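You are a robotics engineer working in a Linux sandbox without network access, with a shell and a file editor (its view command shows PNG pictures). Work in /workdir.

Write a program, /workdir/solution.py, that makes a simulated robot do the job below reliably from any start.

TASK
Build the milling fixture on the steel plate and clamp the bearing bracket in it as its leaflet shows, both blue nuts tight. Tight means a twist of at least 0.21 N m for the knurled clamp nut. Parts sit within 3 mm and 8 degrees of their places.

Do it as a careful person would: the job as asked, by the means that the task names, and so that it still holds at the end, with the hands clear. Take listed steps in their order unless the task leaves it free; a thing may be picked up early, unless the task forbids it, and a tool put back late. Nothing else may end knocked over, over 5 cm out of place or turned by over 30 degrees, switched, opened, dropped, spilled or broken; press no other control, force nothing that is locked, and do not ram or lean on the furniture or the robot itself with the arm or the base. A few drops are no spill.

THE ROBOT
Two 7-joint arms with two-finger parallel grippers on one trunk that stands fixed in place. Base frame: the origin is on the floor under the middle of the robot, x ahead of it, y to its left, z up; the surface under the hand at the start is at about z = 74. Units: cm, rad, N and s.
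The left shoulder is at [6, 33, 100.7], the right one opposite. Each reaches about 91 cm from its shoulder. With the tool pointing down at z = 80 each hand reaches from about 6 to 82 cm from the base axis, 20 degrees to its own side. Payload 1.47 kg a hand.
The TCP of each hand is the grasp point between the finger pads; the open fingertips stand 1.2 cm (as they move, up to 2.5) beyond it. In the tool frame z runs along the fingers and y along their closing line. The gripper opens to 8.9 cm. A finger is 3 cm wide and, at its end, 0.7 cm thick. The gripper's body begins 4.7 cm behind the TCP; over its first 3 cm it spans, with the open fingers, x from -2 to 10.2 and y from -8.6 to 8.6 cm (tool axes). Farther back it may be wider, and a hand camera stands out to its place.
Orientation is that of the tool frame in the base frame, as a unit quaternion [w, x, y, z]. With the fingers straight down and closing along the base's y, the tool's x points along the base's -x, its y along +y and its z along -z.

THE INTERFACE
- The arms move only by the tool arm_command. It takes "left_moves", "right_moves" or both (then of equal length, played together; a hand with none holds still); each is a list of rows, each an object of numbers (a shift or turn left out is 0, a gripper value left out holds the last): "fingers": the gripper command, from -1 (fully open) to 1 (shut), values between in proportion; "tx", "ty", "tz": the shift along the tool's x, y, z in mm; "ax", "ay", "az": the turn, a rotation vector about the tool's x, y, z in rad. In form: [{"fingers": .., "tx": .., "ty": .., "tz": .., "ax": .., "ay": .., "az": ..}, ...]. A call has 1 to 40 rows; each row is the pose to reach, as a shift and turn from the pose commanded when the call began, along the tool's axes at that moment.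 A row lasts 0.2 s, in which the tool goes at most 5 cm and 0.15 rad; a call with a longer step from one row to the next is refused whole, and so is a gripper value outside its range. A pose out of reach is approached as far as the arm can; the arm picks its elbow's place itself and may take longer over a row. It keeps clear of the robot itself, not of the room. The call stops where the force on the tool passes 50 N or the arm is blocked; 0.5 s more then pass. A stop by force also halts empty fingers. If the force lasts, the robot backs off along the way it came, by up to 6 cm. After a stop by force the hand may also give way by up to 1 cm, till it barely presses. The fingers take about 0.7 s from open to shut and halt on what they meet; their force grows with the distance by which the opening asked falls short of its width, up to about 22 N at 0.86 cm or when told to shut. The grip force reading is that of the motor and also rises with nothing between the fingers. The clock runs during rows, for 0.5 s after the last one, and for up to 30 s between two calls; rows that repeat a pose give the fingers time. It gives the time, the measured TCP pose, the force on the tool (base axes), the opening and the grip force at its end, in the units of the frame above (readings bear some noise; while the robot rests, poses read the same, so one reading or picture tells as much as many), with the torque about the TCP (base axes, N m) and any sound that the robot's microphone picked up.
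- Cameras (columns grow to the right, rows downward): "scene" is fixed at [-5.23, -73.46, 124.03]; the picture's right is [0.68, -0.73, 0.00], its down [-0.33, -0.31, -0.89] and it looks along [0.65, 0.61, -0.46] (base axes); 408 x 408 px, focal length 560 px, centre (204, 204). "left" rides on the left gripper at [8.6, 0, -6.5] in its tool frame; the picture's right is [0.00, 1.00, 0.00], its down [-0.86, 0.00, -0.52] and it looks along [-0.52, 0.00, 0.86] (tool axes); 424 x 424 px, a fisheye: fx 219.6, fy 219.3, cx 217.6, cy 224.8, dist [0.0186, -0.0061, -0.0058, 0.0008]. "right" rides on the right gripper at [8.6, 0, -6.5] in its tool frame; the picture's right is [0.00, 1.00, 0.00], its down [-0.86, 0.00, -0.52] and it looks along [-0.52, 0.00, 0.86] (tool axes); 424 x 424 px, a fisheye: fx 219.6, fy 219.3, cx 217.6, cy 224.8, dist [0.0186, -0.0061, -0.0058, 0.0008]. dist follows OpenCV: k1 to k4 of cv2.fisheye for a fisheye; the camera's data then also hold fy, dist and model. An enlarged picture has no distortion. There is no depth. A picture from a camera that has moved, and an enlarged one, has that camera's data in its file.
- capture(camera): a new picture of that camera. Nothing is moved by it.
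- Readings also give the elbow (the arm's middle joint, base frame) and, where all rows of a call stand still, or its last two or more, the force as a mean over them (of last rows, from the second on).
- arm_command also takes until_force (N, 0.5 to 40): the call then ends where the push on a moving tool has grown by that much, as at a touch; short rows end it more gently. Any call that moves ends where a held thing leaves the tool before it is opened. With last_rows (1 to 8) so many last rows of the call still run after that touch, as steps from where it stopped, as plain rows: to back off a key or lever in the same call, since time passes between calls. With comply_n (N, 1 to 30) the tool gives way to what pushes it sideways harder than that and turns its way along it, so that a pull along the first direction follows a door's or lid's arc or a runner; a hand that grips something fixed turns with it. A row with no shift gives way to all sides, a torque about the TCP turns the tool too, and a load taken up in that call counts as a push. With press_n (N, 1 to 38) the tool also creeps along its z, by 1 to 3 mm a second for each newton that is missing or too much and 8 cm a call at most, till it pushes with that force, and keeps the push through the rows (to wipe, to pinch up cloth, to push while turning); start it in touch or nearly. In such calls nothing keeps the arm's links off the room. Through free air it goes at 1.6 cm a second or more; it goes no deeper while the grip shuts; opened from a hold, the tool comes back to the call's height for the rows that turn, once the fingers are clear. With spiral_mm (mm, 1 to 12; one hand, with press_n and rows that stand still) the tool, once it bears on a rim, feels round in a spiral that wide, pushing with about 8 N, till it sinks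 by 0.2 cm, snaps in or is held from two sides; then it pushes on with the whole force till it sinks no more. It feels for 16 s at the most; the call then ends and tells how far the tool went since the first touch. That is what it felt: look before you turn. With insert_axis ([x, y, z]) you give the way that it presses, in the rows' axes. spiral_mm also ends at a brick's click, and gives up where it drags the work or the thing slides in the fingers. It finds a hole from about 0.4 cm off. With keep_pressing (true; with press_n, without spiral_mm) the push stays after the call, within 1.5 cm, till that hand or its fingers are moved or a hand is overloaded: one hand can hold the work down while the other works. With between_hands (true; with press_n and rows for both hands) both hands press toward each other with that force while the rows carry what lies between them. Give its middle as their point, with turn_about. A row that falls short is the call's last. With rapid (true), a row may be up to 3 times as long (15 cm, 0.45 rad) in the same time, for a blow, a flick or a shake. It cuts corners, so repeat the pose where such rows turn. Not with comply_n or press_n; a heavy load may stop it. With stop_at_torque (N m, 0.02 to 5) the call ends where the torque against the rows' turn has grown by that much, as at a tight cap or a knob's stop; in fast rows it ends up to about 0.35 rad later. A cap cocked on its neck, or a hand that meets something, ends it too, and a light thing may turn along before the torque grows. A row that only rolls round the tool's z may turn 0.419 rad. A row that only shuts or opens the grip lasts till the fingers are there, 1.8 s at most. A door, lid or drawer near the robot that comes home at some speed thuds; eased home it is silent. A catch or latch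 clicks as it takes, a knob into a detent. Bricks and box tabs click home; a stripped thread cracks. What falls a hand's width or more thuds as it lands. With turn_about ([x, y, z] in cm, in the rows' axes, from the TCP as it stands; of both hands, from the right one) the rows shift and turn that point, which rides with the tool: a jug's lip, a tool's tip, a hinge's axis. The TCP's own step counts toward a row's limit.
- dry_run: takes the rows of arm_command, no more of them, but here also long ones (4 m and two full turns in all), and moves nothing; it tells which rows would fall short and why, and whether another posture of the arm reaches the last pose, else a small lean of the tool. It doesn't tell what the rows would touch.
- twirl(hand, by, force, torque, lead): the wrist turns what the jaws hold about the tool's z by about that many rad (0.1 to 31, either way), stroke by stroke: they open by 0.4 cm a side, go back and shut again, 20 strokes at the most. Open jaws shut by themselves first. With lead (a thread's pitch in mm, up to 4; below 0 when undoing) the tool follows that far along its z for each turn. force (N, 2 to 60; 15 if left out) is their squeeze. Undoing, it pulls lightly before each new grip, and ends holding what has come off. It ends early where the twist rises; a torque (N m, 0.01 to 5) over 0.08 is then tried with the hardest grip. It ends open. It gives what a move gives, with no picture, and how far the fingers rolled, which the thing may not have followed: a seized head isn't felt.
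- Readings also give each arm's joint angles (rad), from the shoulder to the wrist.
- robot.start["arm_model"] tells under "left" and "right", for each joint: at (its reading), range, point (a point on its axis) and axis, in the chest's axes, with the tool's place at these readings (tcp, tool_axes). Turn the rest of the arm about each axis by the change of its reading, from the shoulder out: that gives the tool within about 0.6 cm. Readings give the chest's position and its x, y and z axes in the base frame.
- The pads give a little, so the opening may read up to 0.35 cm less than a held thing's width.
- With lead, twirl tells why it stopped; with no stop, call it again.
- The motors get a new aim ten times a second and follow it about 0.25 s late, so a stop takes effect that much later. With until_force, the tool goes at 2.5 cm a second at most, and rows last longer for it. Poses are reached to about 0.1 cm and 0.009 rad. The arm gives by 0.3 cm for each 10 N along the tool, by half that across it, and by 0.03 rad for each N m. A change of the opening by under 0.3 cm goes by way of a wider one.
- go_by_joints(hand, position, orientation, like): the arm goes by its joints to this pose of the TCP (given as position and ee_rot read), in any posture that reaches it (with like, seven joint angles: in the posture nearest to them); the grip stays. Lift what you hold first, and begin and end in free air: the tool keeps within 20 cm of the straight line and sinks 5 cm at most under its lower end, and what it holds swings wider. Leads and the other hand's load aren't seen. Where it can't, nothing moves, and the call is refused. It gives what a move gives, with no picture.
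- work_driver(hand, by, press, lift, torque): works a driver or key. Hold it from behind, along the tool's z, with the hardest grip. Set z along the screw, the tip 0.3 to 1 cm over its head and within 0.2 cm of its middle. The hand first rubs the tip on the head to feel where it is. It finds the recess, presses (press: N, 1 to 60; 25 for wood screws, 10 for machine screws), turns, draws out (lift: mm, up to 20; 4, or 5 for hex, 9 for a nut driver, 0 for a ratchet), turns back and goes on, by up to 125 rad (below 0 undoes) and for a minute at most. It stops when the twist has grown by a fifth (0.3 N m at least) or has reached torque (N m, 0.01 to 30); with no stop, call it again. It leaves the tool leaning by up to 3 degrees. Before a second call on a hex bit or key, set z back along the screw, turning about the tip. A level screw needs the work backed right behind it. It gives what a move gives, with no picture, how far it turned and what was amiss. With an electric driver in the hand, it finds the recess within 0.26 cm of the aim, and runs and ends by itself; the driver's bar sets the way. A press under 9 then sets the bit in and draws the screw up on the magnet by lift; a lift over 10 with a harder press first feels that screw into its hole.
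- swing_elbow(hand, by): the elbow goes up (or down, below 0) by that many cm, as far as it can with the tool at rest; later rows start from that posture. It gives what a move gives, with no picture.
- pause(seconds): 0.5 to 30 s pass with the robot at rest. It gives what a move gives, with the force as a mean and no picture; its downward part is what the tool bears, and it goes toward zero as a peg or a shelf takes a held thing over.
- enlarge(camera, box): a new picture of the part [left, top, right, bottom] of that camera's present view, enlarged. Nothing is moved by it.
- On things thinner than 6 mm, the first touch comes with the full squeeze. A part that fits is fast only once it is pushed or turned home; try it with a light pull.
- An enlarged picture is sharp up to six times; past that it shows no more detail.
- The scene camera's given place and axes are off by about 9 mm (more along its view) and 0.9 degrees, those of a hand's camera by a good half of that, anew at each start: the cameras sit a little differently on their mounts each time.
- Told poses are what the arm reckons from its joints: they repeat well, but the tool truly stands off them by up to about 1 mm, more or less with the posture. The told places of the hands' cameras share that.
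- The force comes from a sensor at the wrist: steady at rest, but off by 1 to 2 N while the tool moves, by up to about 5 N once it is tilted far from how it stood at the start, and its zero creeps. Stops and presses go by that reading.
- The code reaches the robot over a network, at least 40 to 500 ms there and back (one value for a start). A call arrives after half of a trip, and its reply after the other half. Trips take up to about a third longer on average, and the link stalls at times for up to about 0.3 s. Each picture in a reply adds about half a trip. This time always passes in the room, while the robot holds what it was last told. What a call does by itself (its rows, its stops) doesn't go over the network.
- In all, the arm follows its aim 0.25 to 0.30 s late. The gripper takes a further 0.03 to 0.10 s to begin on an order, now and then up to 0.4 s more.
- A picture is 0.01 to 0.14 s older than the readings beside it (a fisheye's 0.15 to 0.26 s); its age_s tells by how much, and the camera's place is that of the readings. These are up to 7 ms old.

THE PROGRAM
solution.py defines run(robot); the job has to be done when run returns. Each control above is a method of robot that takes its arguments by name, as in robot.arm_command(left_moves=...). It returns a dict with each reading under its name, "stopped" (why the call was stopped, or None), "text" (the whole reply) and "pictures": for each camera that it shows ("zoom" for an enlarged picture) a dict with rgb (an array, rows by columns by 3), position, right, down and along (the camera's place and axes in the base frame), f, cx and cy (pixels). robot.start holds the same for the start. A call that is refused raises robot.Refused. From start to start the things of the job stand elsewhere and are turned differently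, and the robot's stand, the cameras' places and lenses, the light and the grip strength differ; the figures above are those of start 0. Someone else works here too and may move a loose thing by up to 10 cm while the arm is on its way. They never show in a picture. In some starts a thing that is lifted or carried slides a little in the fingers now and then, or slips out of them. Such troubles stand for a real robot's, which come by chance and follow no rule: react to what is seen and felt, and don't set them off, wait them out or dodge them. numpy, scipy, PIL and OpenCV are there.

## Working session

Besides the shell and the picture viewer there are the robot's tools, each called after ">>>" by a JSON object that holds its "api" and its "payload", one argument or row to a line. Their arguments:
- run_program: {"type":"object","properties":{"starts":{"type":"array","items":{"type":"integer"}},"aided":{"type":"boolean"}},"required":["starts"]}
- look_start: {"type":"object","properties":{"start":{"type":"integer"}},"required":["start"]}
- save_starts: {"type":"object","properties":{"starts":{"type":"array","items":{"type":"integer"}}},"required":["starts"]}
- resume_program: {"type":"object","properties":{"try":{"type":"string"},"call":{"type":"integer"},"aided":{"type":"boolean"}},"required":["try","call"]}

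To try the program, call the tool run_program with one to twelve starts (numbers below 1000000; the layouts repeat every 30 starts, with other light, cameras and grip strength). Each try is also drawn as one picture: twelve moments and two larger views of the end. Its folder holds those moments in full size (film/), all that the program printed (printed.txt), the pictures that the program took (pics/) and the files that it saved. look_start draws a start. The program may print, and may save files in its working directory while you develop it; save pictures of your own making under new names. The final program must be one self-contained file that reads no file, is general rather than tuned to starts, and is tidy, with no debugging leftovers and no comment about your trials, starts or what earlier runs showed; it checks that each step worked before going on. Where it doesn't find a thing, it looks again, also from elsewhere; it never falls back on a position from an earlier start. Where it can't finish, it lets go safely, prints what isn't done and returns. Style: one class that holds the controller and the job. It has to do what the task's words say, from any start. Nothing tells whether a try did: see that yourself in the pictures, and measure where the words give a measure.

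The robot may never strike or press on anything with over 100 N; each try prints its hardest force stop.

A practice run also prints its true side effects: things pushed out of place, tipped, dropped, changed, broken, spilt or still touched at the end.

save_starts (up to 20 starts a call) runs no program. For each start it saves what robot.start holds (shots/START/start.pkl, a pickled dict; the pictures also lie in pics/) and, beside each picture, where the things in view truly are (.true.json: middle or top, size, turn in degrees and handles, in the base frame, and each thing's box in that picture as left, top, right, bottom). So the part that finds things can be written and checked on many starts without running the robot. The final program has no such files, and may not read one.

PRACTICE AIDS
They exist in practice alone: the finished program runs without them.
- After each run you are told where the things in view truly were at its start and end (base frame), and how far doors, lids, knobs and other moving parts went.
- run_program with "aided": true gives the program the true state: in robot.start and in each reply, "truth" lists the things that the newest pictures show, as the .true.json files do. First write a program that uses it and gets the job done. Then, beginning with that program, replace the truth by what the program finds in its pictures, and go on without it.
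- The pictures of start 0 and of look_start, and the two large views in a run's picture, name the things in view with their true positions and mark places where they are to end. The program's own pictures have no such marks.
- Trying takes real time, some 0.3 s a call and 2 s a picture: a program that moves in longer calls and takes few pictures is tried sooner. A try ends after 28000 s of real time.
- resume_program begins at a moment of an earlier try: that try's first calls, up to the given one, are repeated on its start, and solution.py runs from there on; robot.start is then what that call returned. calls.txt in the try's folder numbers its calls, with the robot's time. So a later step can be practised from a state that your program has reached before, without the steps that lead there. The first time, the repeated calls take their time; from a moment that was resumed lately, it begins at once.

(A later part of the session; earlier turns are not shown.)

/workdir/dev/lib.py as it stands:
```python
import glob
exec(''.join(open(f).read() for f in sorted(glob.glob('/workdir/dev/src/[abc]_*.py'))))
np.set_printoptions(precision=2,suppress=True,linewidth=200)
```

```bash
cd /workdir && sed -n 1,400p dev/src/c_robot.py
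```

```text
# ---------------------------------------------------------------- the controller and the job

ROW_KEYS = ("tx", "ty", "tz", "ax", "ay", "az")
SEARCH_ORDER = ("clamp nut", "heel post", "rest pad", "clamping strap", "bearing bracket", "thick washer", "locating pin")
SURVEY = [(x, y) for i, x in enumerate((32, 16, 0, -16, -32)) for y in (-16, 6)[::(-1) ** i]]
SIDE_VIEWS = [(3, -5.5, 11), (3, 5.5, 11)]
FOUND, STILL_THERE = 0.37, 0.3
TIGHT, TIGHTEN_TO = 0.21, 0.3
THREAD_PITCH, THREAD_LENGTH = 0.125, 0.78


class FixtureBuilder:
    """Drives the robot through the job. A step that does not work out raises RuntimeError and is tried afresh."""

    def __init__(self, robot):
        self.robot = robot
        self.readings = dict(robot.start)
        self.kit = make_kit()
        self.hand = "right"
        self.commanded = {hand: course_of(self.tool(hand), 0) for hand in SHOULDERS}
        self.mount = {hand: np.eye(4) for hand in SHOULDERS}
        self.white = {hand: np.ones(3) for hand in SHOULDERS}
        self.plate = frame((66, -4, PLATE_TOP), turn(z=-np.pi / 2))
        self.bench = with_pieces(np.full(MAP_SHAPE, TABLE, np.float32), [BOARD_BLOCK, RACK_BLOCK, PLATE.pieces[0]])
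        self.floor = cv2.erode(self.bench, disc(2))
        self.backdrop = np.float32(TABLE + np.clip(2.4 * (map_points(0, 1)[..., 1] - 11.5), 0, 27))
        self.parts = []
        self.held = None
        self.last_seen = {}
        self.barred = []

    # ------------------------------------------------------------ moving

    def tool(self, hand=None):
        w, x, y, z = self.readings[(hand or self.hand) + "_ee_rot"]
        return frame(self.readings[(hand or self.hand) + "_position"], Rotation.from_quat([x, y, z, w]).as_matrix())

    def reading(self, name):
        return self.readings[f"{self.hand}_{name}"]

    def rows(self, courses):
        """The courses as rows of the arm's commands, with turns that run on smoothly past half a turn."""
        rows, last = [], np.zeros(3)
        for course in courses:
            step = invert(tool_pose(self.commanded[self.hand])) @ tool_pose(course)
            short = Rotation.from_matrix(step[:3, :3]).as_rotvec()
            long = short * (1 - 2 * np.pi / (np.linalg.norm(short) + 1e-9))
            last = short if np.linalg.norm(short - last) <= np.linalg.norm(long - last) else long
            rows.append(dict(zip(ROW_KEYS, np.r_[10 * step[:3, 3], last].tolist())))
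        return rows

    def command(self, control, aim, **arguments):
        """Calls a control, keeps track of the course that the hand was last told, and tells whether it got to its aim."""
        try:
            self.readings.update(control(**arguments))
        except self.robot.Refused as refusal:
            raise RuntimeError(f"a move was refused: {refusal}") from refusal
        measured = course_of(self.tool(), (self.commanded[self.hand][3] + aim[3]) / 2)
        usual = np.repeat([0.12, 0.012], 3)
        arrived = not self.readings["stopped"] and (np.abs(measured - aim) < 6 * usual).all()
        self.commanded[self.hand] = aim + 0.25 * np.clip(measured - aim, -usual, usual) if arrived else measured
        if self.held and self.reading("gripper_width") < 0.4:
            part, self.held = self.held, None
            self.lose(part, self.tool() @ part.grip)
            self.set_fingers(part.width + FINGER_PLAY)
            raise RuntimeError(f"the {part.kind.name} slipped out of the fingers")
        return arrived

    def play(self, courses, **options):
        """Runs the hand through the courses, one to a row. Tells whether it arrived."""
        for first in range(0, len(courses), 40):
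            some = courses[first:first + 40]
            if not self.command(self.robot.arm_command, some[-1], **{self.hand + "_moves": self.rows(some)}, **options):
                return False
        return True

    def glide(self, tool, pace=2.0, **options):
        """Goes straight to a nearby tool pose by pace cm a row."""
        start = self.commanded[self.hand]
        end = course_of(tool, start[3])
        return self.play(subdivide([start, end, end], pace, 0.1), **options)

    def set_fingers(self, width):
        row = {"fingers": float(np.clip(1 - 2 * width / FULL_OPENING, -1, 1))}
        self.command(self.robot.arm_command, self.commanded[self.hand], **{self.hand + "_moves": [row]})

    def reaches(self, waypoints):
        reply = self.robot.dry_run(**{self.hand + "_moves": self.rows(subdivide(waypoints, 30, 0.8)[:40])})
        return not reply.get(self.hand + " hand would fall short")

    def bearing(self, point):
        return np.arctan2(*(point - SHOULDERS[self.hand])[1::-1])

    def course_to(self, tool):
        return course_of(tool, self.bearing(tool[:3, 3]))

    def route(self, end):
        """Waypoints to a course: up, across where nothing stands in the way and the arm reaches, and down."""
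        start = self.commanded[self.hand]
        points = np.vstack(hand_points(self.reading("gripper_width")))
        if self.held:
            points = np.vstack([points, apply(self.held.grip, self.held.kind.skin)])
        layers = self.obstacles(self.held)
        for inward, lift in product((0, 7, 15), (0, 1.5, 3, 5, 8, 12, 17, 23)):
            height = min(start[2], end[2]) + lift
            tops = [np.r_[course[:2], max(course[2], height), course[3:]] for course in (start, end)]
            pulled = [top - np.r_[turn(z=self.bearing(top[:3])) @ [inward, 0, 0], 0, 0, 0] for top in tops]
            across = [tops[0], *(pulled if inward else []), tops[1]]
            tools = np.array([tool_pose(course) for course in subdivide([tops[0], *across], 1.5, 0.1)])
            strain = arm_strain(self.hand, tools, swing_limit=np.pi, slack=0.3)
            if np.isfinite(strain).all() and not collides(layers, invert(self.plate) @ tools, points, 3).any():
                return [start, *across, end]
        return None

    def go(self, tool, onward=()):
        """Goes to a tool pose if the arm can get there and then to each onward pose. Else gives the pose that fails."""
        end = self.course_to(tool)
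        waypoints = self.route(end)
        later = [self.course_to(pose) for pose in onward]
        if waypoints is None or not self.reaches(waypoints + later):
            passed = sum(self.reaches(waypoints + later[:count]) for count in range(1, len(later))) if waypoints else 0
            return onward[passed] if onward else tool
        steps = subdivide(waypoints[:2], 2.5, 0.14) + subdivide([waypoints[1], *waypoints[1:-1]], 4.5, 0.14)
        if not self.play(steps + subdivide([waypoints[-2]] * 2 + [end] * 2, 2.5, 0.14)):
            raise RuntimeError("the hand was stopped on its way")
        if apart(self.tool(), tool) > 0.15:
            self.play([end] * 2)
        return None

    def travel(self, tool, hand, onward=()):
        """Takes a hand to a tool pose, with the other one out of the way. A pose that it cannot reach is barred."""
        if hand != self.hand:
            self.park()
            self.hand = hand
        failed = self.go(tool, onward)
        if failed is not None and self.elbow_astray() and not self.held:
            self.park()
            failed = self.go(tool, onward)
        if failed is not None:
            self.barred.append((hand, failed))
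        return failed is None

    def elbow_astray(self):
        return abs(self.reading("joint angles")[2]) > 0.6

    def unwind(self):
        """Takes the hand to its parking place by the joints, into the posture that leaves them the most room."""
        parked = PARKED[self.hand]
        x, y, z, w = Rotation.from_matrix(tool_pose(parked)[:3, :3]).as_quat().tolist()
        self.commanded[self.hand] = parked
        try:
            self.command(self.robot.go_by_joints, parked, hand=self.hand, position=parked[:3].tolist(),
                         orientation=[w, x, y, z], like=ELBOW_UP)
        except RuntimeError:
            self.commanded[self.hand] = self.course_to(self.tool())

    def parked(self):
        return apart(self.tool(), tool_pose(PARKED[self.hand])) < 2

    def park(self):
        if not self.parked() and self.go(tool_pose(PARKED[self.hand])) is not None:
            for rise, inward in ((4, 0), (8, 12)):
                back = turn(z=self.bearing(self.tool()[:3, 3])) @ [-inward, 0, rise]
                self.glide(frame(back) @ self.tool())
        if self.elbow_astray() or not self.parked():
            self.unwind()
        if not self.parked():
            raise RuntimeError("the hand found no way back")

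    # ------------------------------------------------------------ what stands where

    def pieces(self, parts):
        return [apply(part.pose, piece) for part in parts for piece in part.kind.shape.pieces]

    def obstacles(self, without=None):
        others = self.pieces(part for part in self.parts if part is not without)
        pieces = [NEXT_BENCH, *UPRIGHTS, *(apply(invert(self.plate), piece) for piece in others)]
        return with_margins(with_pieces(np.maximum(self.bench, self.backdrop), pieces))

    def effort(self, hand, tools):
        cost = arm_strain(hand, tools)
        for barred_hand, barred in self.barred:
            if barred_hand == hand:
                alike = np.einsum("nij,ij->n", tools[:, :3, :3], barred[:3, :3]) > 1 + 2 * np.cos(0.3)
                cost[alike & (np.linalg.norm(tools[:, :3, 3] - barred[:3, 3], axis=1) < 3)] = np.inf
        return cost

    def clearance_cost(self, layers, tools, width):
        """Nothing where the hand has room to hold and let go this width, more where it is tight, infinite if too tight."""
        tools = invert(self.plate) @ tools
        cost = np.zeros(len(tools))
        hands = map(hand_points, (width + FINGER_PLAY, width))
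        for (fingers, body), (extra, penalty) in product(hands, ((0, np.inf), (1, 0.4))):
            levels = np.repeat([extra, 1 + extra], [len(fingers), len(body)])
            still = np.flatnonzero(np.isfinite(cost))
            cost[still[collides(layers, tools[still], np.vstack([fingers, body]), levels)]] += penalty
        return cost

    def heights_over_floor(self, kind, axes, middles):
        """How high each point of a part's skin would be over the bench, for each of these places of its middle."""
        points = apply(invert(self.plate), middles[..., None, :] + kind.skin @ axes.T)
        return points[..., 2] - self.floor[map_cells(points)]

    def loose(self, kind):
        return [part for part in self.parts if part.kind is kind and not part.placed]

    def missing(self, kind):
        return len(kind.places) - sum(part.kind is kind for part in self.parts)

    def lose(self, part, pose):
        self.parts = [other for other in self.parts if other is not part]
        self.last_seen[part.kind.name] = pose[:3, 3]

    # ------------------------------------------------------------ looking

    def look(self, point, radius):
        """An enlarged picture of what lies within radius of a point, by the working hand's camera."""
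        lens = self.robot.start["pictures"][self.hand]
        x, y, z = apply(invert(self.tool() @ CAMERA @ self.mount[self.hand]), point)
        off_axis = np.hypot(x, y) + 1e-9
        middle = np.array([lens["cx"], lens["cy"]]) + lens["f"] * np.arctan2(off_axis, z) * np.array([x, y]) / off_axis
        half = max(35, lens["f"] * np.arctan(radius / np.hypot(off_axis, z)))
        box = np.clip(np.r_[middle - half, middle + half], 0, lens["rgb"].shape[0]).astype(int).tolist()
        picture = self.robot.enlarge(camera=self.hand, box=box)["pictures"]["zoom"]
        return make_view(picture, self.tool(), self.reading("gripper_width"), self.mount[self.hand], self.white[self.hand])

    def view_from(self, point, offset, pitch, radius, hand=None, heading=None, swing=0.0):
        """Looks at a point with the tool as nearly as it can at this pitch and with the point at this offset from it."""
        layers = self.obstacles()
        options = lattice(np.arange(0, 1.01, 0.1), (1, 1.25, 1.5), (0, -0.3, 0.3, -0.7, 0.7, -1.3, 1.3))
        wish = np.abs(options - [pitch, 1, 0]) @ [3, 3, 1.5]
        choices = []
        for side in [hand] if hand else SHOULDERS:
            ahead = np.arctan2(*(point - SHOULDERS[side])[1::-1]) + swing if heading is None else heading
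            tools = np.array([tool_pose([*point, ahead + aside, tilt, 0]) @ frame(-scale * np.array(offset))
                              for tilt, scale, aside in options])
            costs = wish + self.effort(side, tools) + 0.8 * (side != self.hand) + 0.05 * abs(point[1] - SHOULDERS[side][1])
            costs[collides(layers, invert(self.plate) @ tools, np.vstack(hand_points(FULL_OPENING)), 3)] = np.inf
            choices += [(cost, side, tool) for cost, tool in zip(costs, tools) if np.isfinite(cost)]
        for _, side, tool in sorted(choices, key=lambda choice: choice[0])[:30]:
            if np.isfinite(self.effort(side, tool[None])[0]) and self.travel(tool, side):
                return self.look(point, radius)
        raise RuntimeError("no hand can get a view of that place")

    def find_plate(self):
        for x, y in ((48, -12), (52, -22), (52, 0)):
            end = np.array([x, y, 104, 0, 0.3, 0])
            self.play(subdivide([self.commanded[self.hand], end, end], 4.5, 0.14))
            middle = np.array([x + 18, y + 8, PLATE_TOP])
            view = overhead(self.look(middle, 32), middle, 36)
            pose, shown = plate_in(view, frame(middle, self.plate[:3, :3]), 24, np.radians(np.arange(-21, 22, 3)))
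            if shown > 0.6:
                self.plate = frame((*pose[:2, 3], PLATE_TOP), turn(z=np.arctan2(pose[1, 0], pose[0, 0])))
                return
        raise RuntimeError("the plate was not found")

    def calibrate_camera(self, hand):
        views = [self.view_from(self.plate[:3, 3], offset, pitch, 13, hand, swing=swing) for offset, pitch, swing in (
            ((1, 0, 14), 0.1, 0.7), ((0, 0, 18), 0.3, 0), ((2, 0, 13), 0.8, 0), ((1, 0, 14), 0.1, -0.7))]
        self.plate, self.mount[hand] = calibrate(views, self.plate)
        steel = apply(self.plate, lattice(range(-11, 12, 2), (-3, 3), [0]))[None]
        colours = np.vstack([sample(view.rgb, to_pixels(view, steel))[0] for view in views]) + 1
        self.white[hand] = self.white[hand] * np.median(colours / colours[:, 1:2], 0)

    def plate_as_seen(self):
        """The plate's pose by the camera where it is now, which takes out the arm's own errors."""
        view = self.look(self.plate[:3, 3], 15)
        guesses = (self.plate, plate_in(view, self.plate, 1.5)[0])
        starts = [frame((*guess[:2, 3], PLATE_TOP), self.plate[:3, :3]) for guess in guesses]
        return best_supported([view], PLATE, [
            fit([view], PLATE, start, [0.2, 0.2, 0.1, 0.004, 0.004, 0.008], (0.4, 0.3, 0.2, 0.12, 0.08)) for start in starts])

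    def survey(self, spots):
        """Views from above of spots given in the plate's frame."""
        return [self.view_from(apply(self.plate, (x, y, BOARD)), (0, 0, 22), 0.3, 14.5, heading=0) for x, y in spots]

    def take_stock(self, views, kinds, patience, thorough=False, doubting=False):
        """Takes a close look at what the views hint at, till no part of these kinds is missing.
        When doubting, also at what was taken for a loose part of another kind."""
        open_ground = cv2.dilate(self.backdrop, disc(2)) <= TABLE
        for kind in sorted(kinds, key=lambda kind: SEARCH_ORDER.index(kind.name)):
            known = self.pieces(part for part in self.parts if part.placed or part.kind is kind or not doubting)
            for spot in sightings(views, self.plate, kind, known, open_ground, thorough)[:self.missing(kind) + patience]:
                if self.missing(kind):
                    self.identify(kind, self.over_bench(apply(self.plate, spot)))

    def over_bench(self, point):
        return np.r_[point[:2], PLATE_TOP + self.bench[map_cells(apply(invert(self.plate), point))] + 1]

    def identify(self, kind, point):
        """Looks at a spot from two sides, and notes the part if one of this kind lies there."""
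        for _ in range(2):
            views = [self.view_from(point, SIDE_VIEWS[0], 0, kind.radius + 2)]
            views.append(self.view_from(point, SIDE_VIEWS[1], self.commanded[self.hand][4], kind.radius + 2, self.hand))
            pose = self.recognise(views, kind, point)
            shown = clarity(views, kind, pose)
            if shown < STILL_THERE or np.linalg.norm(pose[:3, 3] - point) < 1.4:
                break
            point = pose[:3, 3]
        rivals = [part for part in self.parts if apart(pose, part.pose) < (0.8 if part.placed else 1.3)]
        if shown > FOUND and all(shown > rival.shown and not rival.placed for rival in rivals):
            for rival in rivals:
                self.lose(rival, rival.pose)
            self.parts.append(Record(kind=kind, pose=pose, shown=shown, placed=False, twist=0.0))

    def recognise(self, views, kind, point):
        """The pose near a point in which a part of this kind best explains the views, rather resting than floating."""
        def plausible(gap):
            return np.interp(gap, (-0.45, -0.25, 0.3, 0.5), (0, 1, 1, 0.65))

        def weigh(axes):
            return plausible(self.heights_over_floor(kind, axes, point + level).min(1)[:, None] + rises).ravel()

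        def gaps(pose):
            return self.heights_over_floor(kind, pose[:3, :3], pose[:3, 3])

        detail = min(14, 36 / kind.radius)
        reach = 1.2 + kind.radius / 3
        level, rises = lattice(*[spaced(-reach, reach, 1.4 / detail)] * 2, [0]), spaced(-2.4, 3.4, 0.2)
        shifts = (level[:, None] + rises[:, None] * UP).reshape(-1, 3)
        turns = [self.plate[:3, :3] @ axes for axes in kind.turns]
        poses = [fit(views, kind.shape, guess, [0.4] * 3 + [0.15] * 3, np.array([3.5, 2.8, 1.7, 1.1, 0.7]) * first)
                 for guess in likely_poses(views, kind.shape, point, turns, shifts, 6, detail, weigh)
                 for first in (1 / detail, 0.5 / detail)]
        pose = max(poses, key=lambda pose: merit(views, kind.shape, pose) * plausible(gaps(pose).min()))
        if abs(pose[2, 2]) > np.cos(0.6):
            axes = turn(z=np.arctan2(pose[1, 0], pose[0, 0])) @ (np.eye(3) if pose[2, 2] > 0 else TOOL_DOWN)
            flat = fit(views, kind.shape, frame(pose[:3, 3], axes), [0.3, 0.3, 0.3, 1e-4, 1e-4, 0.05], (0.15, 0.08, 0.05))
            if support(views, kind.shape, flat).mean() > 0.88 * support(views, kind.shape, pose).mean():
                pose = flat
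        gap = gaps(pose)
        on_one_level = np.ptp(gap - apply(pose, kind.skin)[:, 2]) < 0.01
        return raised(pose, -gap.min()) if on_one_level and abs(gap.min()) < 0.35 else pose

    def search(self, kind, place):
        """Looks for a part of a kind: round where one was last, at the place that it was meant for, then all over."""
        point = self.last_seen.pop(kind.name, None)
        if point is not None:
            x, y, _ = apply(invert(self.plate), point)
            spots = [(x + dx, np.clip(y + dy, -18, 7)) for dx, dy in ((-5, -5), (5, 1))]
            self.take_stock(self.survey(spots), [kind], patience=2, thorough=True)
            for spot in (apply(self.plate, place[:3, 3]), self.over_bench(point)):
                if self.missing(kind):
                    self.identify(kind, spot)
        for doubting, (dx, dy) in enumerate(((7, 5), (-5, -3))):
            if not self.loose(kind):
                self.take_stock(self.survey([(x + dx, y + dy) for x, y in SURVEY]), [kind], 7, True, doubting)

    # ------------------------------------------------------------ planning

    def over_stroke(self, costs, stroke):
        """For costs of evenly spaced spins, the worst within a clockwise stroke from each."""
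        steps = round(stroke * costs.shape[-1] / (2 * np.pi))
        return np.max([np.roll(costs, step, -1) for step in range(steps + 1)], 0)

    def grasp_costs(self, hand, kind, pose, layers, stroke=0.0):
        """For a part at this pose, the cost of each grasp of its kind and the tool pose that has it."""
        grasps = kind.grasps
        tools = pose @ kind.alike[None] @ grasps.tools[:, None]
        costs = self.effort(hand, tools.reshape(-1, 4, 4)).reshape(tools.shape[:2])
        costs += 3 * tools[..., 2, 1] ** 2 + 20 * np.abs(kind.alike[:, 2, 1])
        for width in np.unique(grasps.widths):
            open_to = np.isfinite(costs) & (grasps.widths == width)[:, None]
            costs[open_to] += self.clearance_cost(layers, tools[open_to], width)
        costs = self.over_stroke(costs, stroke)
        return Record(costs=costs.min(1), tools=tools[np.arange(len(costs)), costs.argmin(1)])

    def grasp_tables(self, part, pose, layers, stroke=0.0):
        return {hand: self.grasp_costs(hand, part.kind, pose, layers, stroke) for hand in SHOULDERS}

    def link(self, part, source, target):
        """The cheapest hand and grasp that suit two poses of a part."""
        grasps = part.kind.grasps
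        totals = {hand: source[hand].costs + target[hand].costs + grasps.costs + 0.2 * (hand != self.hand)
                  for hand in SHOULDERS}
        hand = min(totals, key=lambda side: totals[side].min())
        best = totals[hand].argmin()
        return Record(cost=totals[hand][best], part=part, hand=hand, grasp=grasps.tools[best], width=grasps.widths[best],
                      tool=source[hand].tools[best], target=target[hand].tools[best], rest=None)

    def resting_poses(self, part):
        """Where a part can be set down on the board to be taken afresh: the upright poses, and those on its side."""
        kind = part.kind
        free = np.uint8(self.obstacles(part)[0] < BOARD + 0.2) * np.uint8(self.bench == BOARD)
        spots = lattice(range(-16, 17, 2), (-11, -13, -15), [0])
        room = CELL * cv2.distanceTransform(free, cv2.DIST_L2, 5)[map_cells(spots)]
        spot = spots[np.argmax(np.minimum(room, kind.radius + 3) - 0.03 * np.abs(apply(self.plate, spots)[:, 1]))]
        headings = [turn(z=heading) for heading in np.radians(np.arange(0, 360, 45))]
        return [[self.plate @ frame(spot + UP * (BOARD - (kind.points @ axes[2]).min()), axes) for axes in attitudes]
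                for attitudes in (headings[:1 if kind.round else 8], [axes @ turn(x=np.pi / 2) for axes in headings])]

    def plan_for(self, part, goal):
        """The first move of a part toward its goal: straight there if that is easy, else to a resting place.
        Where the fingers cannot get low enough to lay it on its side, it is let go from a little above."""
        layers = self.obstacles(part)
        here, there = self.grasp_tables(part, part.pose, layers), self.grasp_tables(part, goal, layers, part.kind.stroke)
        best = self.link(part, here, there)
        upright, lying = self.resting_poses(part)
        onward = [(0, there)]
        for rests, drops, worth in ((upright, [0], 4), (lying, (0, 0.4, 0.8, 1.2), 9)):
```

```bash
cd /workdir && sed -n 400,760p dev/src/c_robot.py
```

```text
        for rests, drops, worth in ((upright, [0], 4), (lying, (0, 0.4, 0.8, 1.2), 9)):
            for rest in rests if best.cost > worth else []:
                between = self.grasp_tables(part, rest, layers)
                remaining = 1 + min(30, *(cost + self.link(part, between, tables).cost for cost, tables in onward))
                if rests is upright:
                    onward.append((remaining, between))
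                for drop in drops:
                    if remaining + 4 * drop < best.cost:
                        step = self.link(part, here, self.grasp_tables(part, raised(rest, drop), layers) if drop else between)
                        step.cost, step.rest = step.cost + remaining + 4 * drop, raised(rest, drop)
                        best = min(best, step, key=lambda option: option.cost)
        return best

    def plan(self, kind, place):
        """The next move toward filling a place: which part, by which hand and grasp, and where to."""
        goal = raised(self.plate @ place, kind.gap)
        best = min((self.plan_for(part, goal) for part in self.loose(kind)), key=lambda step: step.cost, default=None)
        if best is None or not np.isfinite(best.cost):
            self.barred = []
            for part in self.loose(kind):
                self.lose(part, part.pose)
            raise RuntimeError(f"no {kind.name} was found that a hand can take")
        return best

    # ------------------------------------------------------------ taking and placing

    def reach_for(self, step):
        """Puts the open fingers round a part, aiming by a last look. Gives the way back, or None if the part is gone."""
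        part, kind = step.part, step.part.kind
        closing = step.tool[:3, 1]
        away = UP - closing[2] * closing
        lowest = apply(step.tool, hand_points(step.width)[0])[:, 2].min()
        back = frame(away * max(apply(part.pose, kind.points)[:, 2].max() + 1.2 - lowest, 2.5) / away[2])
        if not self.travel(back @ step.tool, step.hand, [step.tool, step.target]):
            raise RuntimeError(f"the arm cannot take the {kind.name} that way")
        self.set_fingers(step.width + FINGER_PLAY)
        view = self.look(part.pose[:3, 3], kind.radius + 1.2)
        seen = locate(view, kind.shape, part.pose, [0.2, 0.2, 0.04, 0.01, 0.01, 0.01 if kind.round else 0.03])
        if apart(seen, part.pose) > 0.7 or clarity([view], kind, seen) < STILL_THERE:
            return None
        tool = seen @ invert(part.pose) @ step.tool
        part.pose, part.width = seen, step.width
        self.glide(back @ tool)
        if not self.glide(tool, 0.4, until_force=6) and apart(self.tool(), tool) > 0.25:
            self.barred.append((self.hand, step.tool))
            self.glide(back @ tool)
            return None
        part.grip = invert(self.tool()) @ tool @ invert(step.grasp)
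        return back @ tool

    def pick(self, step):
        part = step.part
        above = self.reach_for(step)
        if above is None:
            self.lose(part, part.pose)
            raise RuntimeError(f"the {part.kind.name} is not as it was")
        self.set_fingers(0)
        if abs(self.reading("gripper_width") - step.width + 0.05) > 0.35:
            self.set_fingers(step.width + FINGER_PLAY)
            self.glide(above)
            self.lose(part, part.pose)
            raise RuntimeError(f"the fingers missed the {part.kind.name}")
        self.held, part.origin = part, self.tool() @ part.grip
        part.grip[1, 3] = 0
        if not self.glide(above, 0.5, until_force=12):
            self.let_go(part)
            part.placed = any(apart(part.pose, self.plate @ place) < 1.2 for place in part.kind.places if part.kind.stroke)
            if not part.placed:
                self.barred.append((self.hand, step.tool))
                self.lose(part, part.pose)
            raise RuntimeError(f"the {part.kind.name} is held fast")

    def check_hold(self):
        """Sees how the part really sits in the fingers, and tells how far that is from what was thought."""
        part, kind, tool = self.held, self.held.kind, self.tool()
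        expected = tool @ part.grip
        view = self.look(expected[:3, 3], kind.radius + 1.2)
        turns = [(0, angle, 0) for angle in np.radians(np.arange(-42, 43, 6))]
        near = locate(view, kind.shape, expected, [0.1, 0.08, 0.08, 0.005, 0.03, 0.005], tool[:3, :3])
        far = locate(view, kind.shape, expected, [0.4, 0.08, 0.3, 0.005, 0.05, 0.005], tool[:3, :3], turns)
        shown = [clarity([view], kind, pose) for pose in (near, far)]
        if max(shown) < 0.2:
            raise RuntimeError(f"the {kind.name} does not show in the fingers")
        part.pose = far if shown[1] > max(shown[0] + 0.08, STILL_THERE) else near
        part.grip = invert(tool) @ part.pose
        return np.abs(apply(part.pose, kind.skin) - apply(expected, kind.skin)).max()

    def carry(self, goal, height, stroke=0.0):
        """Brings the held part to this height over its goal, and gives the goal as turned to suit the hand."""
        part, kind = self.held, self.held.kind
        alike = spins(72) if kind.round else kind.alike
        tools = goal @ alike @ invert(part.grip)
        layers = self.obstacles(part)
        room = np.minimum(*(self.clearance_cost(layers, raised(tools, rise), part.width) + 8 * rise for rise in (0, 0.25)))
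        for _ in range(5):
            costs = self.over_stroke(self.effort(self.hand, tools) + room + 20 * np.abs(alike[:, 2, 1]), stroke)
            best = costs.argmin()
            if np.isfinite(costs[best]) and self.travel(raised(tools[best], height), self.hand, [tools[best]]):
                return goal @ alike[best]
        raise RuntimeError(f"the arm cannot bring the {kind.name} there")

    def hover(self, goal, height, stroke=0.0):
        """Like carry, but comes anew if the part turns out to have slid in the fingers."""
        for _ in range(3):
            turned_goal = self.carry(goal, height, stroke)
            if self.check_hold() < 0.35:
                break
        return turned_goal

    def aim(self, goal):
        """The tool pose that puts the held part at the goal, with as little turning as its shape allows."""
        part = self.held
        if part.kind.round:
            between = goal[:3, :3].T @ self.tool()[:3, :3] @ part.grip[:3, :3]
            goal = goal @ frame(axes=turn(z=np.arctan2(between[1, 0] - between[0, 1], between[0, 0] + between[1, 1])))
        return goal @ invert(part.grip)

    def let_go(self, part):
        self.held = None
        self.set_fingers(part.width + FINGER_PLAY)
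        lowest = apply(self.tool(), hand_points(part.width)[0])[:, 2].min()
        self.glide(raised(self.tool(), max(apply(part.pose, part.kind.points)[:, 2].max() + 1.2 - lowest, 2)), 0.8)

    def set_down(self, rest, watching=True):
        """Puts the held part down on the bench, and looks how it has come to lie."""
        part = self.held
        rest = self.hover(rest, 1.5) if watching else self.carry(rest, 1.5)
        tool = self.aim(rest)
        self.glide(raised(tool, 0.5 if watching else 1.5))
        self.glide(raised(tool, -0.5), 0.06, until_force=3)
        part.pose = self.tool() @ part.grip
        self.let_go(part)
        self.lose(part, part.pose)
        self.identify(part.kind, self.over_bench(part.pose[:3, 3]))

    def insert(self, place):
        """Puts the held part in its place on the plate, or starts it on its thread."""
        part, kind = self.held, self.held.kind
        entry = kind.entry - kind.gap
        for attempt in range(4):
            goal = self.hover(raised(self.plate @ place, kind.gap), entry + 0.8, kind.stroke)
            goal = self.plate_as_seen() @ invert(self.plate) @ goal
            tool = self.aim(goal)
            home = tool[2, 3] + (THREAD_LENGTH + 0.2 if kind.stroke else 0.25 + 2 * slant(goal))
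            self.glide(raised(tool, entry + 0.4))
            self.glide(raised(tool, -0.3), 0.12, until_force=4 if kind.stroke else 6)
            if attempt and self.tool()[2, 3] > home:
                self.feel_in()
            if self.tool()[2, 3] < home + 0.1 * bool(kind.stroke) and (not kind.stroke or self.start_thread(part)):
                part.pose = raised(self.plate @ place, THREAD_LENGTH if kind.stroke else 0)
                self.let_go(part)
                part.placed = self.shows_in_place(part)
                if part.placed:
                    return
                self.lose(part, part.pose)
                raise RuntimeError(f"the {kind.name} does not show in its place")
            self.glide(raised(self.tool(), tool[2, 3] + entry + 0.8 - self.tool()[2, 3]), 0.4)
        raise RuntimeError(f"the {kind.name} did not go home")

    def feel_in(self):
        downward = (-UP @ self.tool()[:3, :3]).tolist()
        self.play([self.commanded[self.hand]] * 3, press_n=9, spiral_mm=4, insert_axis=downward)
        self.commanded[self.hand] = course_of(self.tool(), self.commanded[self.hand][3])

    def shows_in_place(self, part):
        """Whether a part shows where it was put, if need be from other sides."""
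        point, radius = part.pose[:3, 3], part.kind.radius + 1.2
        for offset in (None, *SIDE_VIEWS):
            view = self.view_from(point, offset, 0, radius, self.hand) if offset else self.look(point, radius)
            seen = locate(view, part.kind.shape, part.pose, [0.14, 0.14, 0.05, 0.02, 0.02, 0.03])
            if apart(seen, part.pose) < 0.45 and clarity([view], part.kind, seen) > STILL_THERE:
                return True
        return False

    # ------------------------------------------------------------ the nuts

    def round_nut(self, nut, headings):
        """Courses with the tool at these headings round a nut's axis, as it now stands to the nut."""
        return [np.r_[nut.pose[:3, 3] + turn(z=heading) @ nut.arm, heading, nut.lean] for heading in headings]

    def take_bearings(self, nut):
        course = self.commanded[self.hand]
        nut.arm, nut.lean = turn(z=-course[3]) @ (course[:3] - nut.pose[:3, 3]), course[4:]

    def swing(self, nut, heading, pace=0.14, **options):
        """Turns the hand round a nut's axis to a heading. Tells whether it got there."""
        start = self.commanded[self.hand][3]
        headings = np.linspace(start, heading, int(abs(heading - start) / pace) + 2)
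        return self.play(self.round_nut(nut, headings), **options, **({"rapid": True} if pace > 0.15 else {}))

    def stroke_limits(self, nut):
        """The first and last heading of the longest stroke that the arm can make from here round a nut."""
        now = self.commanded[self.hand]
        headings = now[3] + 0.1 * np.arange(-52, 53)
        tools = np.array([tool_pose(course) for course in self.round_nut(nut, headings)])
        room = self.clearance_cost(self.obstacles(nut), raised(tools, 0.15), nut.width)
        stretches = np.cumsum(~np.isfinite(arm_strain(self.hand, tools) + room) & (headings != now[3]))
        free = headings[stretches == stretches[52]][1:]
        for trim in (0.05, 0.15, 0.25, 0.35):
            first, last = np.quantile(np.r_[free, now[3]], (1 - trim, trim))
            way = np.r_[np.linspace(now[3], first, 12), np.linspace(first, last, 20)]
            if first - last > 0.3 and self.reaches([now, *self.round_nut(nut, way)]):
                return first, last
        self.barred.append((self.hand, self.tool()))
        raise RuntimeError("the arm has no room to turn the nut")

    def load(self, nut):
        """The force on the tool, and the twist that it bears about a nut's axis."""
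        force = np.array(self.reading("force"))
        return np.r_[force, self.reading("ft_torque")[2] + np.cross(self.tool()[:3, 3] - nut.pose[:3, 3], force)[2] / 100]

    def start_thread(self, nut):
        """Turns the held nut on the end of its stud under a light push, and tries by a light pull whether it has taken."""
        nut.pose = self.tool() @ nut.grip
        self.take_bearings(nut)
        heading = self.commanded[self.hand][3] - nut.kind.stroke
        self.swing(nut, heading, press_n=4, insert_axis=(-UP @ self.tool()[:3, :3]).tolist(), stop_at_torque=0.2)
        self.commanded[self.hand] = course_of(self.tool(), heading)
        before = self.tool()
        self.glide(raised(before, 1.2), 0.08, until_force=7)
        return apart(self.tool(), before) < 0.4

    def ease_round(self, nut, last, idle):
        """Turns the gripped nut in small steps till the wrist reads the twist aimed at. Gives the most that it read."""
        twist = 0.0
        for heading in np.arange(self.commanded[self.hand][3], last, -0.035)[1:31]:
            if twist < TIGHTEN_TO:
                self.swing(nut, heading)
                twist = max(twist, (self.load(nut) - idle)[3])
        return twist

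    def tighten(self, nut):
        """Screws a started nut down stroke by stroke, quickly while it is far from its seat, and tightens it."""
        seat = PLATE_TOP + nut.kind.places[0][2, 3]
        tables = self.grasp_tables(nut, raised(nut.pose, seat - nut.pose[2, 3]), self.obstacles(nut), nut.kind.stroke)
        step = self.link(nut, tables, tables)
        step.tool = raised(step.tool, nut.pose[2, 3] - seat)
        if not np.isfinite(step.cost) or self.reach_for(step) is None:
            raise RuntimeError("the fingers did not get round the nut")
        self.take_bearings(nut)
        snug, nut.twist, good_turns = nut.twist > 0.1, 0.0, 0
        try:
            for _ in range(60):
                first, last = self.stroke_limits(nut)
                brisk = 0.3 if np.abs(nut.lean).max() < 0.05 else 0.14
                self.swing(nut, min(first, self.commanded[self.hand][3] + 1.2) if snug else first, brisk)
                start, idle = self.commanded[self.hand][3], self.load(nut)
                self.set_fingers(0)
                if snug:
                    nut.twist = self.ease_round(nut, last, idle)
                    snug, good_turns = nut.twist > 0.1, good_turns + (nut.twist > TIGHT + 0.03)
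                elif nut.pose[2, 3] - seat > 0.28:
                    snug = not self.swing(nut, last, brisk, stop_at_torque=0.25)
                else:
                    snug = not self.swing(nut, last, stop_at_torque=0.12)
                held = self.load(nut)
                self.set_fingers(nut.width + FINGER_PLAY)
                if nut.twist >= TIGHTEN_TO or good_turns == 3:
                    break
                sunk = THREAD_PITCH * (start - self.commanded[self.hand][3]) / (2 * np.pi)
                off_centre = np.clip(0.007 * (held - self.load(nut))[:2], -0.08, 0.08) * (not snug)
                nut.pose = frame((*off_centre, -min(sunk, max(nut.pose[2, 3] - seat, 0)))) @ nut.pose
        finally:
            self.let_go(nut)
        if nut.twist < TIGHT + 0.03:
            raise RuntimeError("the nut did not come tight")
        nut.pose = raised(nut.pose, seat - nut.pose[2, 3])
        if not self.shows_in_place(nut):
            raise RuntimeError("the nut does not show on its seat")

    # ------------------------------------------------------------ the job

    def empty_hand(self):
        """After a step that failed: puts down what the hand still holds, to be looked for afresh."""
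        part = self.held
        upright, lying = self.resting_poses(part)
        for rest in [*upright, part.origin, *lying]:
            try:
                self.set_down(rest, watching=False)
            except RuntimeError as trouble:
                if rest is part.origin:
                    print(f"Could not put it back: {trouble}.")
            if not self.held:
                return

    def persist(self, tries, failure, step, *arguments):
        """Repeats a step while it raises or tells that there is more to do."""
        for _ in range(tries):
            try:
                if not step(*arguments):
                    return
            except RuntimeError as trouble:
                print(f"Trying again: {trouble}.")
                if self.held:
                    self.empty_hand()
        raise RuntimeError(failure)

    def advance(self, kind, place):
        """Moves a part into a place, or nearer to it. Tells whether there is more to do."""
        if any(part.placed and part.kind is kind and apart(part.pose, self.plate @ place) < 1.2 for part in self.parts):
            return False
        if kind.name in self.last_seen and self.missing(kind) or not self.loose(kind):
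            self.search(kind, place)
        step = self.plan(kind, place)
        self.pick(step)
        if step.rest is None:
            self.insert(place)
        else:
            self.set_down(step.rest)
        return True

    def prepare(self):
        for self.hand in ("left", "right", "left", "right"):
            if not self.parked():
                self.unwind()
        self.find_plate()
        for hand in ("left", "right"):
            self.calibrate_camera(hand)
        views = self.survey(SURVEY)
        self.backdrop = backdrop(views, self.plate)
        self.take_stock(views, self.kit, patience=4)

    def nuts(self):
        return [part for part in self.parts if part.placed and part.kind.stroke]

    def report(self):
        for kind in self.kit:
            count = len(kind.places) - sum(part.placed for part in self.parts if part.kind is kind)
            if count:
                print(f"Not done: {count} x {kind.name} not in place.")
        twists = [nut.twist for nut in self.nuts()]
        print(f"Twist measured on the nuts (N m): {', '.join(f'{twist:.2f}' for twist in twists) or 'none'}.")
        if sum(twist >= TIGHT for twist in twists) < len(STUDS):
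            print("Not done: not both nuts are tight.")

    def build(self):
        try:
            self.persist(3, "the bench could not be surveyed", self.prepare)
            for kind in self.kit:
                for place in kind.places:
                    self.persist(14, f"a {kind.name} could not be put in its place", self.advance, kind, place)
            for nut in self.nuts() + self.nuts()[:1]:
                self.persist(4, "a nut could not be tightened", self.tighten, nut)
        except RuntimeError as trouble:
            print(f"Stopping: {trouble}.")
        try:
            self.persist(2, "a hand could not be parked", self.park)
        except RuntimeError as trouble:
            print(f"Not done: {trouble}.")
        self.report()


def run(robot):
    FixtureBuilder(robot).build()
```

```bash
cd /workdir && cat dev/src/z_debug.py; cat dev/st.py
```

```text
# ================= DEBUG (development only)
import time as _time, pickle as _pickle, traceback as _tb, functools as _ft
np.set_printoptions(precision=2, suppress=True, linewidth=220)
_log = open("log.txt", "w", buffering=1); _joints = open("joints.txt", "w", buffering=1); _STATE = None; _B = [None]; _n = [0]; _calls = [0]; _truth = {}; _events = []
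def L(*a):
    b = _B[0]; print("[%4.0f c%d]" % (b.readings.get("clock", 0), _calls[0]), *a, file=_log)
def short(x):
    b = _B[0]
    if isinstance(x, Record):
        if hasattr(x, "name"): return x.name.split()[-1]
        if hasattr(x, "part"): return "%s %s cost %.1f w%.1f tool %s rest %s" % (short(x.part), x.hand, x.cost, x.width, course_of(x.tool, 0), short(x.rest) if x.rest is not None else "-")
        if hasattr(x, "kind"): return short(x.kind) + short(x.pose)
        return "rec"
    if isinstance(x, np.ndarray) and x.shape == (4, 4): return "%s T%.0f" % (x[:3, 3], np.degrees(slant(x)))
    if isinstance(x, (tuple, float)): return str(np.round(x, 2))
    if isinstance(x, list): return "[%d]" % len(x)
    return str(x)
def overlay(views, shape, pose, tag):
    ims = []
    for v in views:
        im = np.uint8(np.clip(v.rgb[..., ::-1], 0, 255)).copy()
        for u in outline(v, shape, pose)[1]: cv2.circle(im, (int(u[0] + .5), int(u[1] + .5)), 1, (0, 255, 255), -1)
        im = cv2.resize(im, (360, 360), interpolation=cv2.INTER_AREA); cv2.putText(im, "%d %s" % (_n[0], tag), (3, 14), 0, .5, (255, 255, 255), 1); ims.append(im)
    cv2.imwrite("o%03d_%s.jpg" % (_n[0], tag.split()[0]), np.hstack(ims)); _n[0] += 1
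    return _n[0] - 1
def near_truth(kind, pose):
    ts = [t for t in _truth.get("now", []) if t["name"].split()[-1] == kind.name.split()[-1]]
    if not ts: return ""
    t = min(ts, key=lambda t: np.linalg.norm(pose[:3, 3] - t["centre"])); return "err %s trueT%d" % (pose[:3, 3] - t["centre"], t["tilt"])
_where = [""]
_clarity = clarity; _cases = []; _make_view = make_view
def make_view(picture, tool, width, mount, white):
    v = _make_view(picture, tool, width, mount, white); v.raw = dict(key=(list(picture["position"]), picture["f"], picture["cx"]), tool=tool, width=width, mount=mount, white=white); return v
def clarity(views, kind, pose):
    c = _clarity(views, kind, pose); s = support(views, kind.shape, pose).mean()
    n = overlay(views, kind.shape, pose, "%s %s %.2f %.2f" % (_where[-1], short(kind), s, c))
    L("   shows#%d" % n, _where[-1], short(kind), short(pose), "%.2f" % s, "LOW" if c < 0.4 else "", "COLOUR" if c < s - 1e-6 else "", near_truth(kind, pose))
    _cases.append(dict(n=n, where=_where[-1], kind=kind.name, pose=pose, views=[v.raw for v in views], plate=_B[0].plate, point=_point[0], truth=_truth.get("now")))
    return c
_point = [None]; _rec = FixtureBuilder.recognise
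def _rec2(self, views, kind, point): _point[0] = point; return _rec(self, views, kind, point)
FixtureBuilder.recognise = _rec2
class Spy:
    def __init__(s, r): s.r = r; s.start = r.start; s.Refused = r.Refused
    def __getattr__(s, name):
        def f(**k):
            r = getattr(s.r, name)(**k); _calls[0] += 1; h = _B[0].hand
            if "truth" in r and name in ("enlarge", "capture"): _truth["now"] = r["truth"]
            if h + "_joint angles" in r: print(_calls[0], h, _where[-1], np.array(r[h + "_position"]), np.array(r[h + "_joint angles"]), np.array(r[h + "_elbow"]), file=_joints)
            opts = {a: b for a, b in k.items() if "moves" not in a}
            if name == "dry_run":
                if any("short" in key for key in r): L("   dry:", r["text"][:400].replace("\n", " "), "J", np.array(_B[0].reading("joint angles")))
            elif name != "enlarge" and (opts or r.get("stopped")):
                L("    ", name, opts, "->", np.array(r[h + "_position"]), "F", np.array(r[h + "_force"]), "M", np.array(r[h + "_ft_torque"]), "w", r[h + "_gripper_width"], "g", r[h + "_grasp_force"], "|", str(r.get("stopped"))[:70])
            odd = {a: b for a, b in r.items() if not a.startswith(("left_", "right_", "chest", "left joints", "right joints", "stopped")) and a not in ("text", "pictures", "clock", "truth")}
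            if odd and name not in ("dry_run", "enlarge"): L("   ODD", str(odd)[:260])
            return r
        return f
def _wrap(name):
    f = getattr(FixtureBuilder, name)
    def g(self, *a, **k):
        t = _time.process_time(); _where.append(name)
        try: r = f(self, *a, **k)
        except RuntimeError as e:
            if not hasattr(e, "told"): e.told = 1; L("!!", name, *map(short, a), "RAISED", e); _events.append("%.0f:%s" % (self.readings["clock"], e))
            raise
        finally: _where.pop()
        extra = ""
        if name == "plate_as_seen": extra = "shift %s rot %s" % ((r - self.plate)[:3, 3], 100 * Rotation.from_matrix(r[:3, :3] @ self.plate[:3, :3].T).as_rotvec())
        if name in ("check_hold", "pick") and self.held: extra = "grip %s axis %s w %.2f" % (self.held.grip[:3, 3], self.held.grip[:3, 2], self.reading("gripper_width"))
        if name == "carry": extra = "course %s" % self.commanded[self.hand]
        if name == "aim": extra = "course %s" % course_of(r, 0)
        if name == "stroke_limits": extra = "nut %s" % a[0].pose[:3, 3]
        if name == "calibrate_camera": extra = "%s %s" % (self.plate[:3, 3], self.mount[self.hand][:3, 3])
        if name == "load": L("    load", r, "w", self.reading("gripper_width"), "h %.2f" % self.commanded[self.hand][3]); return r
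        if name == "advance" and not r: return r
        if name == "pick": extra += " F %s" % np.array(self.reading("force"))
        L(name, *map(short, a), "=>", short(r) if r is not None else "", extra, "cpu%.1f" % (_time.process_time() - t))
        if name in ("advance", "prepare", "tighten"): _save(self)
        return r
    setattr(FixtureBuilder, name, g)
def _save(b):
    st = {k: v for k, v in b.__dict__.items() if k not in ("robot", "kit", "parts", "readings", "held", "bench", "floor")}
    st["parts"] = [dict(p.__dict__, kind=b.kit.index(p.kind) if 0 else [k.name for k in b.kit].index(p.kind.name)) for p in b.parts]
    st["held"] = next((i for i, p in enumerate(b.parts) if p is b.held), None); st["calls"] = _calls[0]; st["readings"] = {k: v for k, v in b.readings.items() if k not in ("pictures", "text", "truth")}
    st["backdrop"] = st["backdrop"].astype(np.float16); st["lens"] = {h: dict(p, rgb=p["rgb"][:, :1]) for h, p in b.robot.start["pictures"].items()}
    import zlib; open("state_%d.z" % _calls[0], "wb").write(zlib.compress(_pickle.dumps(st))); L("saved state", _calls[0])
def _load(robot):
    import zlib, base64
    st = _pickle.loads(zlib.decompress(base64.b64decode(_STATE))); spy = Spy(robot)
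    spy.start = dict(st.pop("readings"), **robot.start); spy.start["pictures"] = st.pop("lens"); _calls[0] = st.pop("calls")
    spy.start.setdefault("arm_model", {h: {"axis": [[0, 0, 1]] * 7} for h in SHOULDERS})
    b = FixtureBuilder(spy); held = st.pop("held"); b.__dict__.update(st); b.backdrop = b.backdrop.astype(np.float32)
    b.parts = [Record(**dict(p, kind=b.kit[p["kind"]])) for p in st["parts"]]; b.held = None if held is None else b.parts[held]
    b.prepare = lambda: None
    return b
_main = lambda b: b.build()
for _name in ("find_plate calibrate_camera identify search plan reach_for pick check_hold carry aim set_down plate_as_seen insert feel_in shows_in_place advance prepare "
              "tighten start_thread load ease_round stroke_limits unwind".split()):
    if hasattr(FixtureBuilder, _name): _wrap(_name)
_print = print
def run(robot):
    global print
    b = _load(robot) if _STATE else FixtureBuilder(Spy(robot)); _B[0] = b
    print = lambda *a, **k: _print(*a, **k) if k or not str(a[0]).startswith("Trying") else None
    try: _main(b)
    except Exception: _print(_tb.format_exc()[-300:]); L(_tb.format_exc())
    _pickle.dump(_cases, open("cases.pkl", "wb"))
    _print("placed", sum(p.placed for p in b.parts), "cpu %.0f" % _time.process_time(), "events", len(_events))
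import sys,time; sys.path.insert(0,'/workdir/dev')
from lib import *; import pickle,zlib,glob
class R: start=pickle.load(open('/workdir/shots/0/start.pkl','rb'))
B=FixtureBuilder(R); KIT=B.kit
def load(path):
    st=pickle.loads(zlib.decompress(open(path,'rb').read())); st.pop('lens'); st.pop('calls'); held=st.pop('held')
    B.__dict__.update(st); B.backdrop=B.backdrop.astype(np.float32); B.parts=[Record(**dict(p,kind=KIT[p['kind']])) for p in st['parts']]; B.held=None
def first_state(d): return min(glob.glob(d+'/state_*.z'),key=lambda f:int(f.split('_')[-1][:-2]))
def pitches(k,t): return {h:sorted(set(int(round(np.degrees(np.arctan2(g[0,2],-g[2,2])))) for g in k.grasps.tools[np.isfinite(t[h].costs)])) for h in t}
def diag(part,goal,V=0):
    layers=B.obstacles(part); k=part.kind
    here=B.grasp_tables(part,part.pose,layers); there=B.grasp_tables(part,goal,layers,k.stroke)
    print(k.name,part.pose[:3,3],part.pose[:3,2],'here',pitches(k,here)); print('  there',pitches(k,there))
    for lying in (0,1):
        for r in B.resting_poses(part)[lying]:
            b=B.grasp_tables(part,r,layers); print('  rest',r[:3,3],r[:3,2],'%.1f %.1f'%(B.link(part,here,b).cost,B.link(part,b,there).cost), pitches(k,b) if V else '')
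def show_map(name,layers=None):
    H=B.obstacles()[0] if layers is None else layers[0]
    cv2.imwrite(name,cv2.applyColorMap(cv2.flip(np.uint8(np.clip((H+2.9)*28,0,255)),0),cv2.COLORMAP_TURBO))
import json,os
def pics(d):
    out=[]
    for f in sorted(glob.glob(d+'/pics/*zoom.json')):
        j=json.load(open(f)); j['file']=f[:-5]+'.png'; out.append(j)
    return out
def rgb(j): return cv2.imread(j['file'])[...,::-1].copy()
def survey_views(d):
    joints={int(l.split()[0]):l.split()[1] for l in open(d+'/joints.txt')}; vs=[]
    P=pics(d); k=[i for i,j in enumerate(P) if abs(j['along'][1])<0.45 and j['position'][2]>96 and i>=9][:10]
    for j in [P[i] for i in k]:
        n=int(os.path.basename(j['file']).split('_')[0]); h=joints[max(c for c in joints if c<=n)]
        v=make_view(dict(j,rgb=rgb(j)),np.eye(4),8.88,B.mount[h],B.white[h]); v.tool=v.told@invert(CAMERA); vs.append(v)
    return vs
def cases(d):
    P={(tuple(j['position']),j['f'],j['cx']):j for j in pics(d)}; C=pickle.load(open(d+'/cases.pkl','rb'))
    for c in C:
        c['k']=[k for k in KIT if k.name==c['kind']][0]
        def views(c=c):
            js=[P[tuple(v['key'][0]),v['key'][1],v['key'][2]] for v in c['views']]
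            return [make_view(dict(j,rgb=rgb(j)),v['tool'],v['width'],v['mount'],v['white']) for j,v in zip(js,c['views'])]
        c['get']=views
    return C
def draw(v,sh,p):
    im=np.uint8(np.clip(v.rgb[...,::-1],0,255)).copy()
    if p is not None:
        for u in outline(v,sh,p)[1]: cv2.circle(im,(int(u[0]+.5),int(u[1]+.5)),1,(0,255,255),-1)
    return im
```

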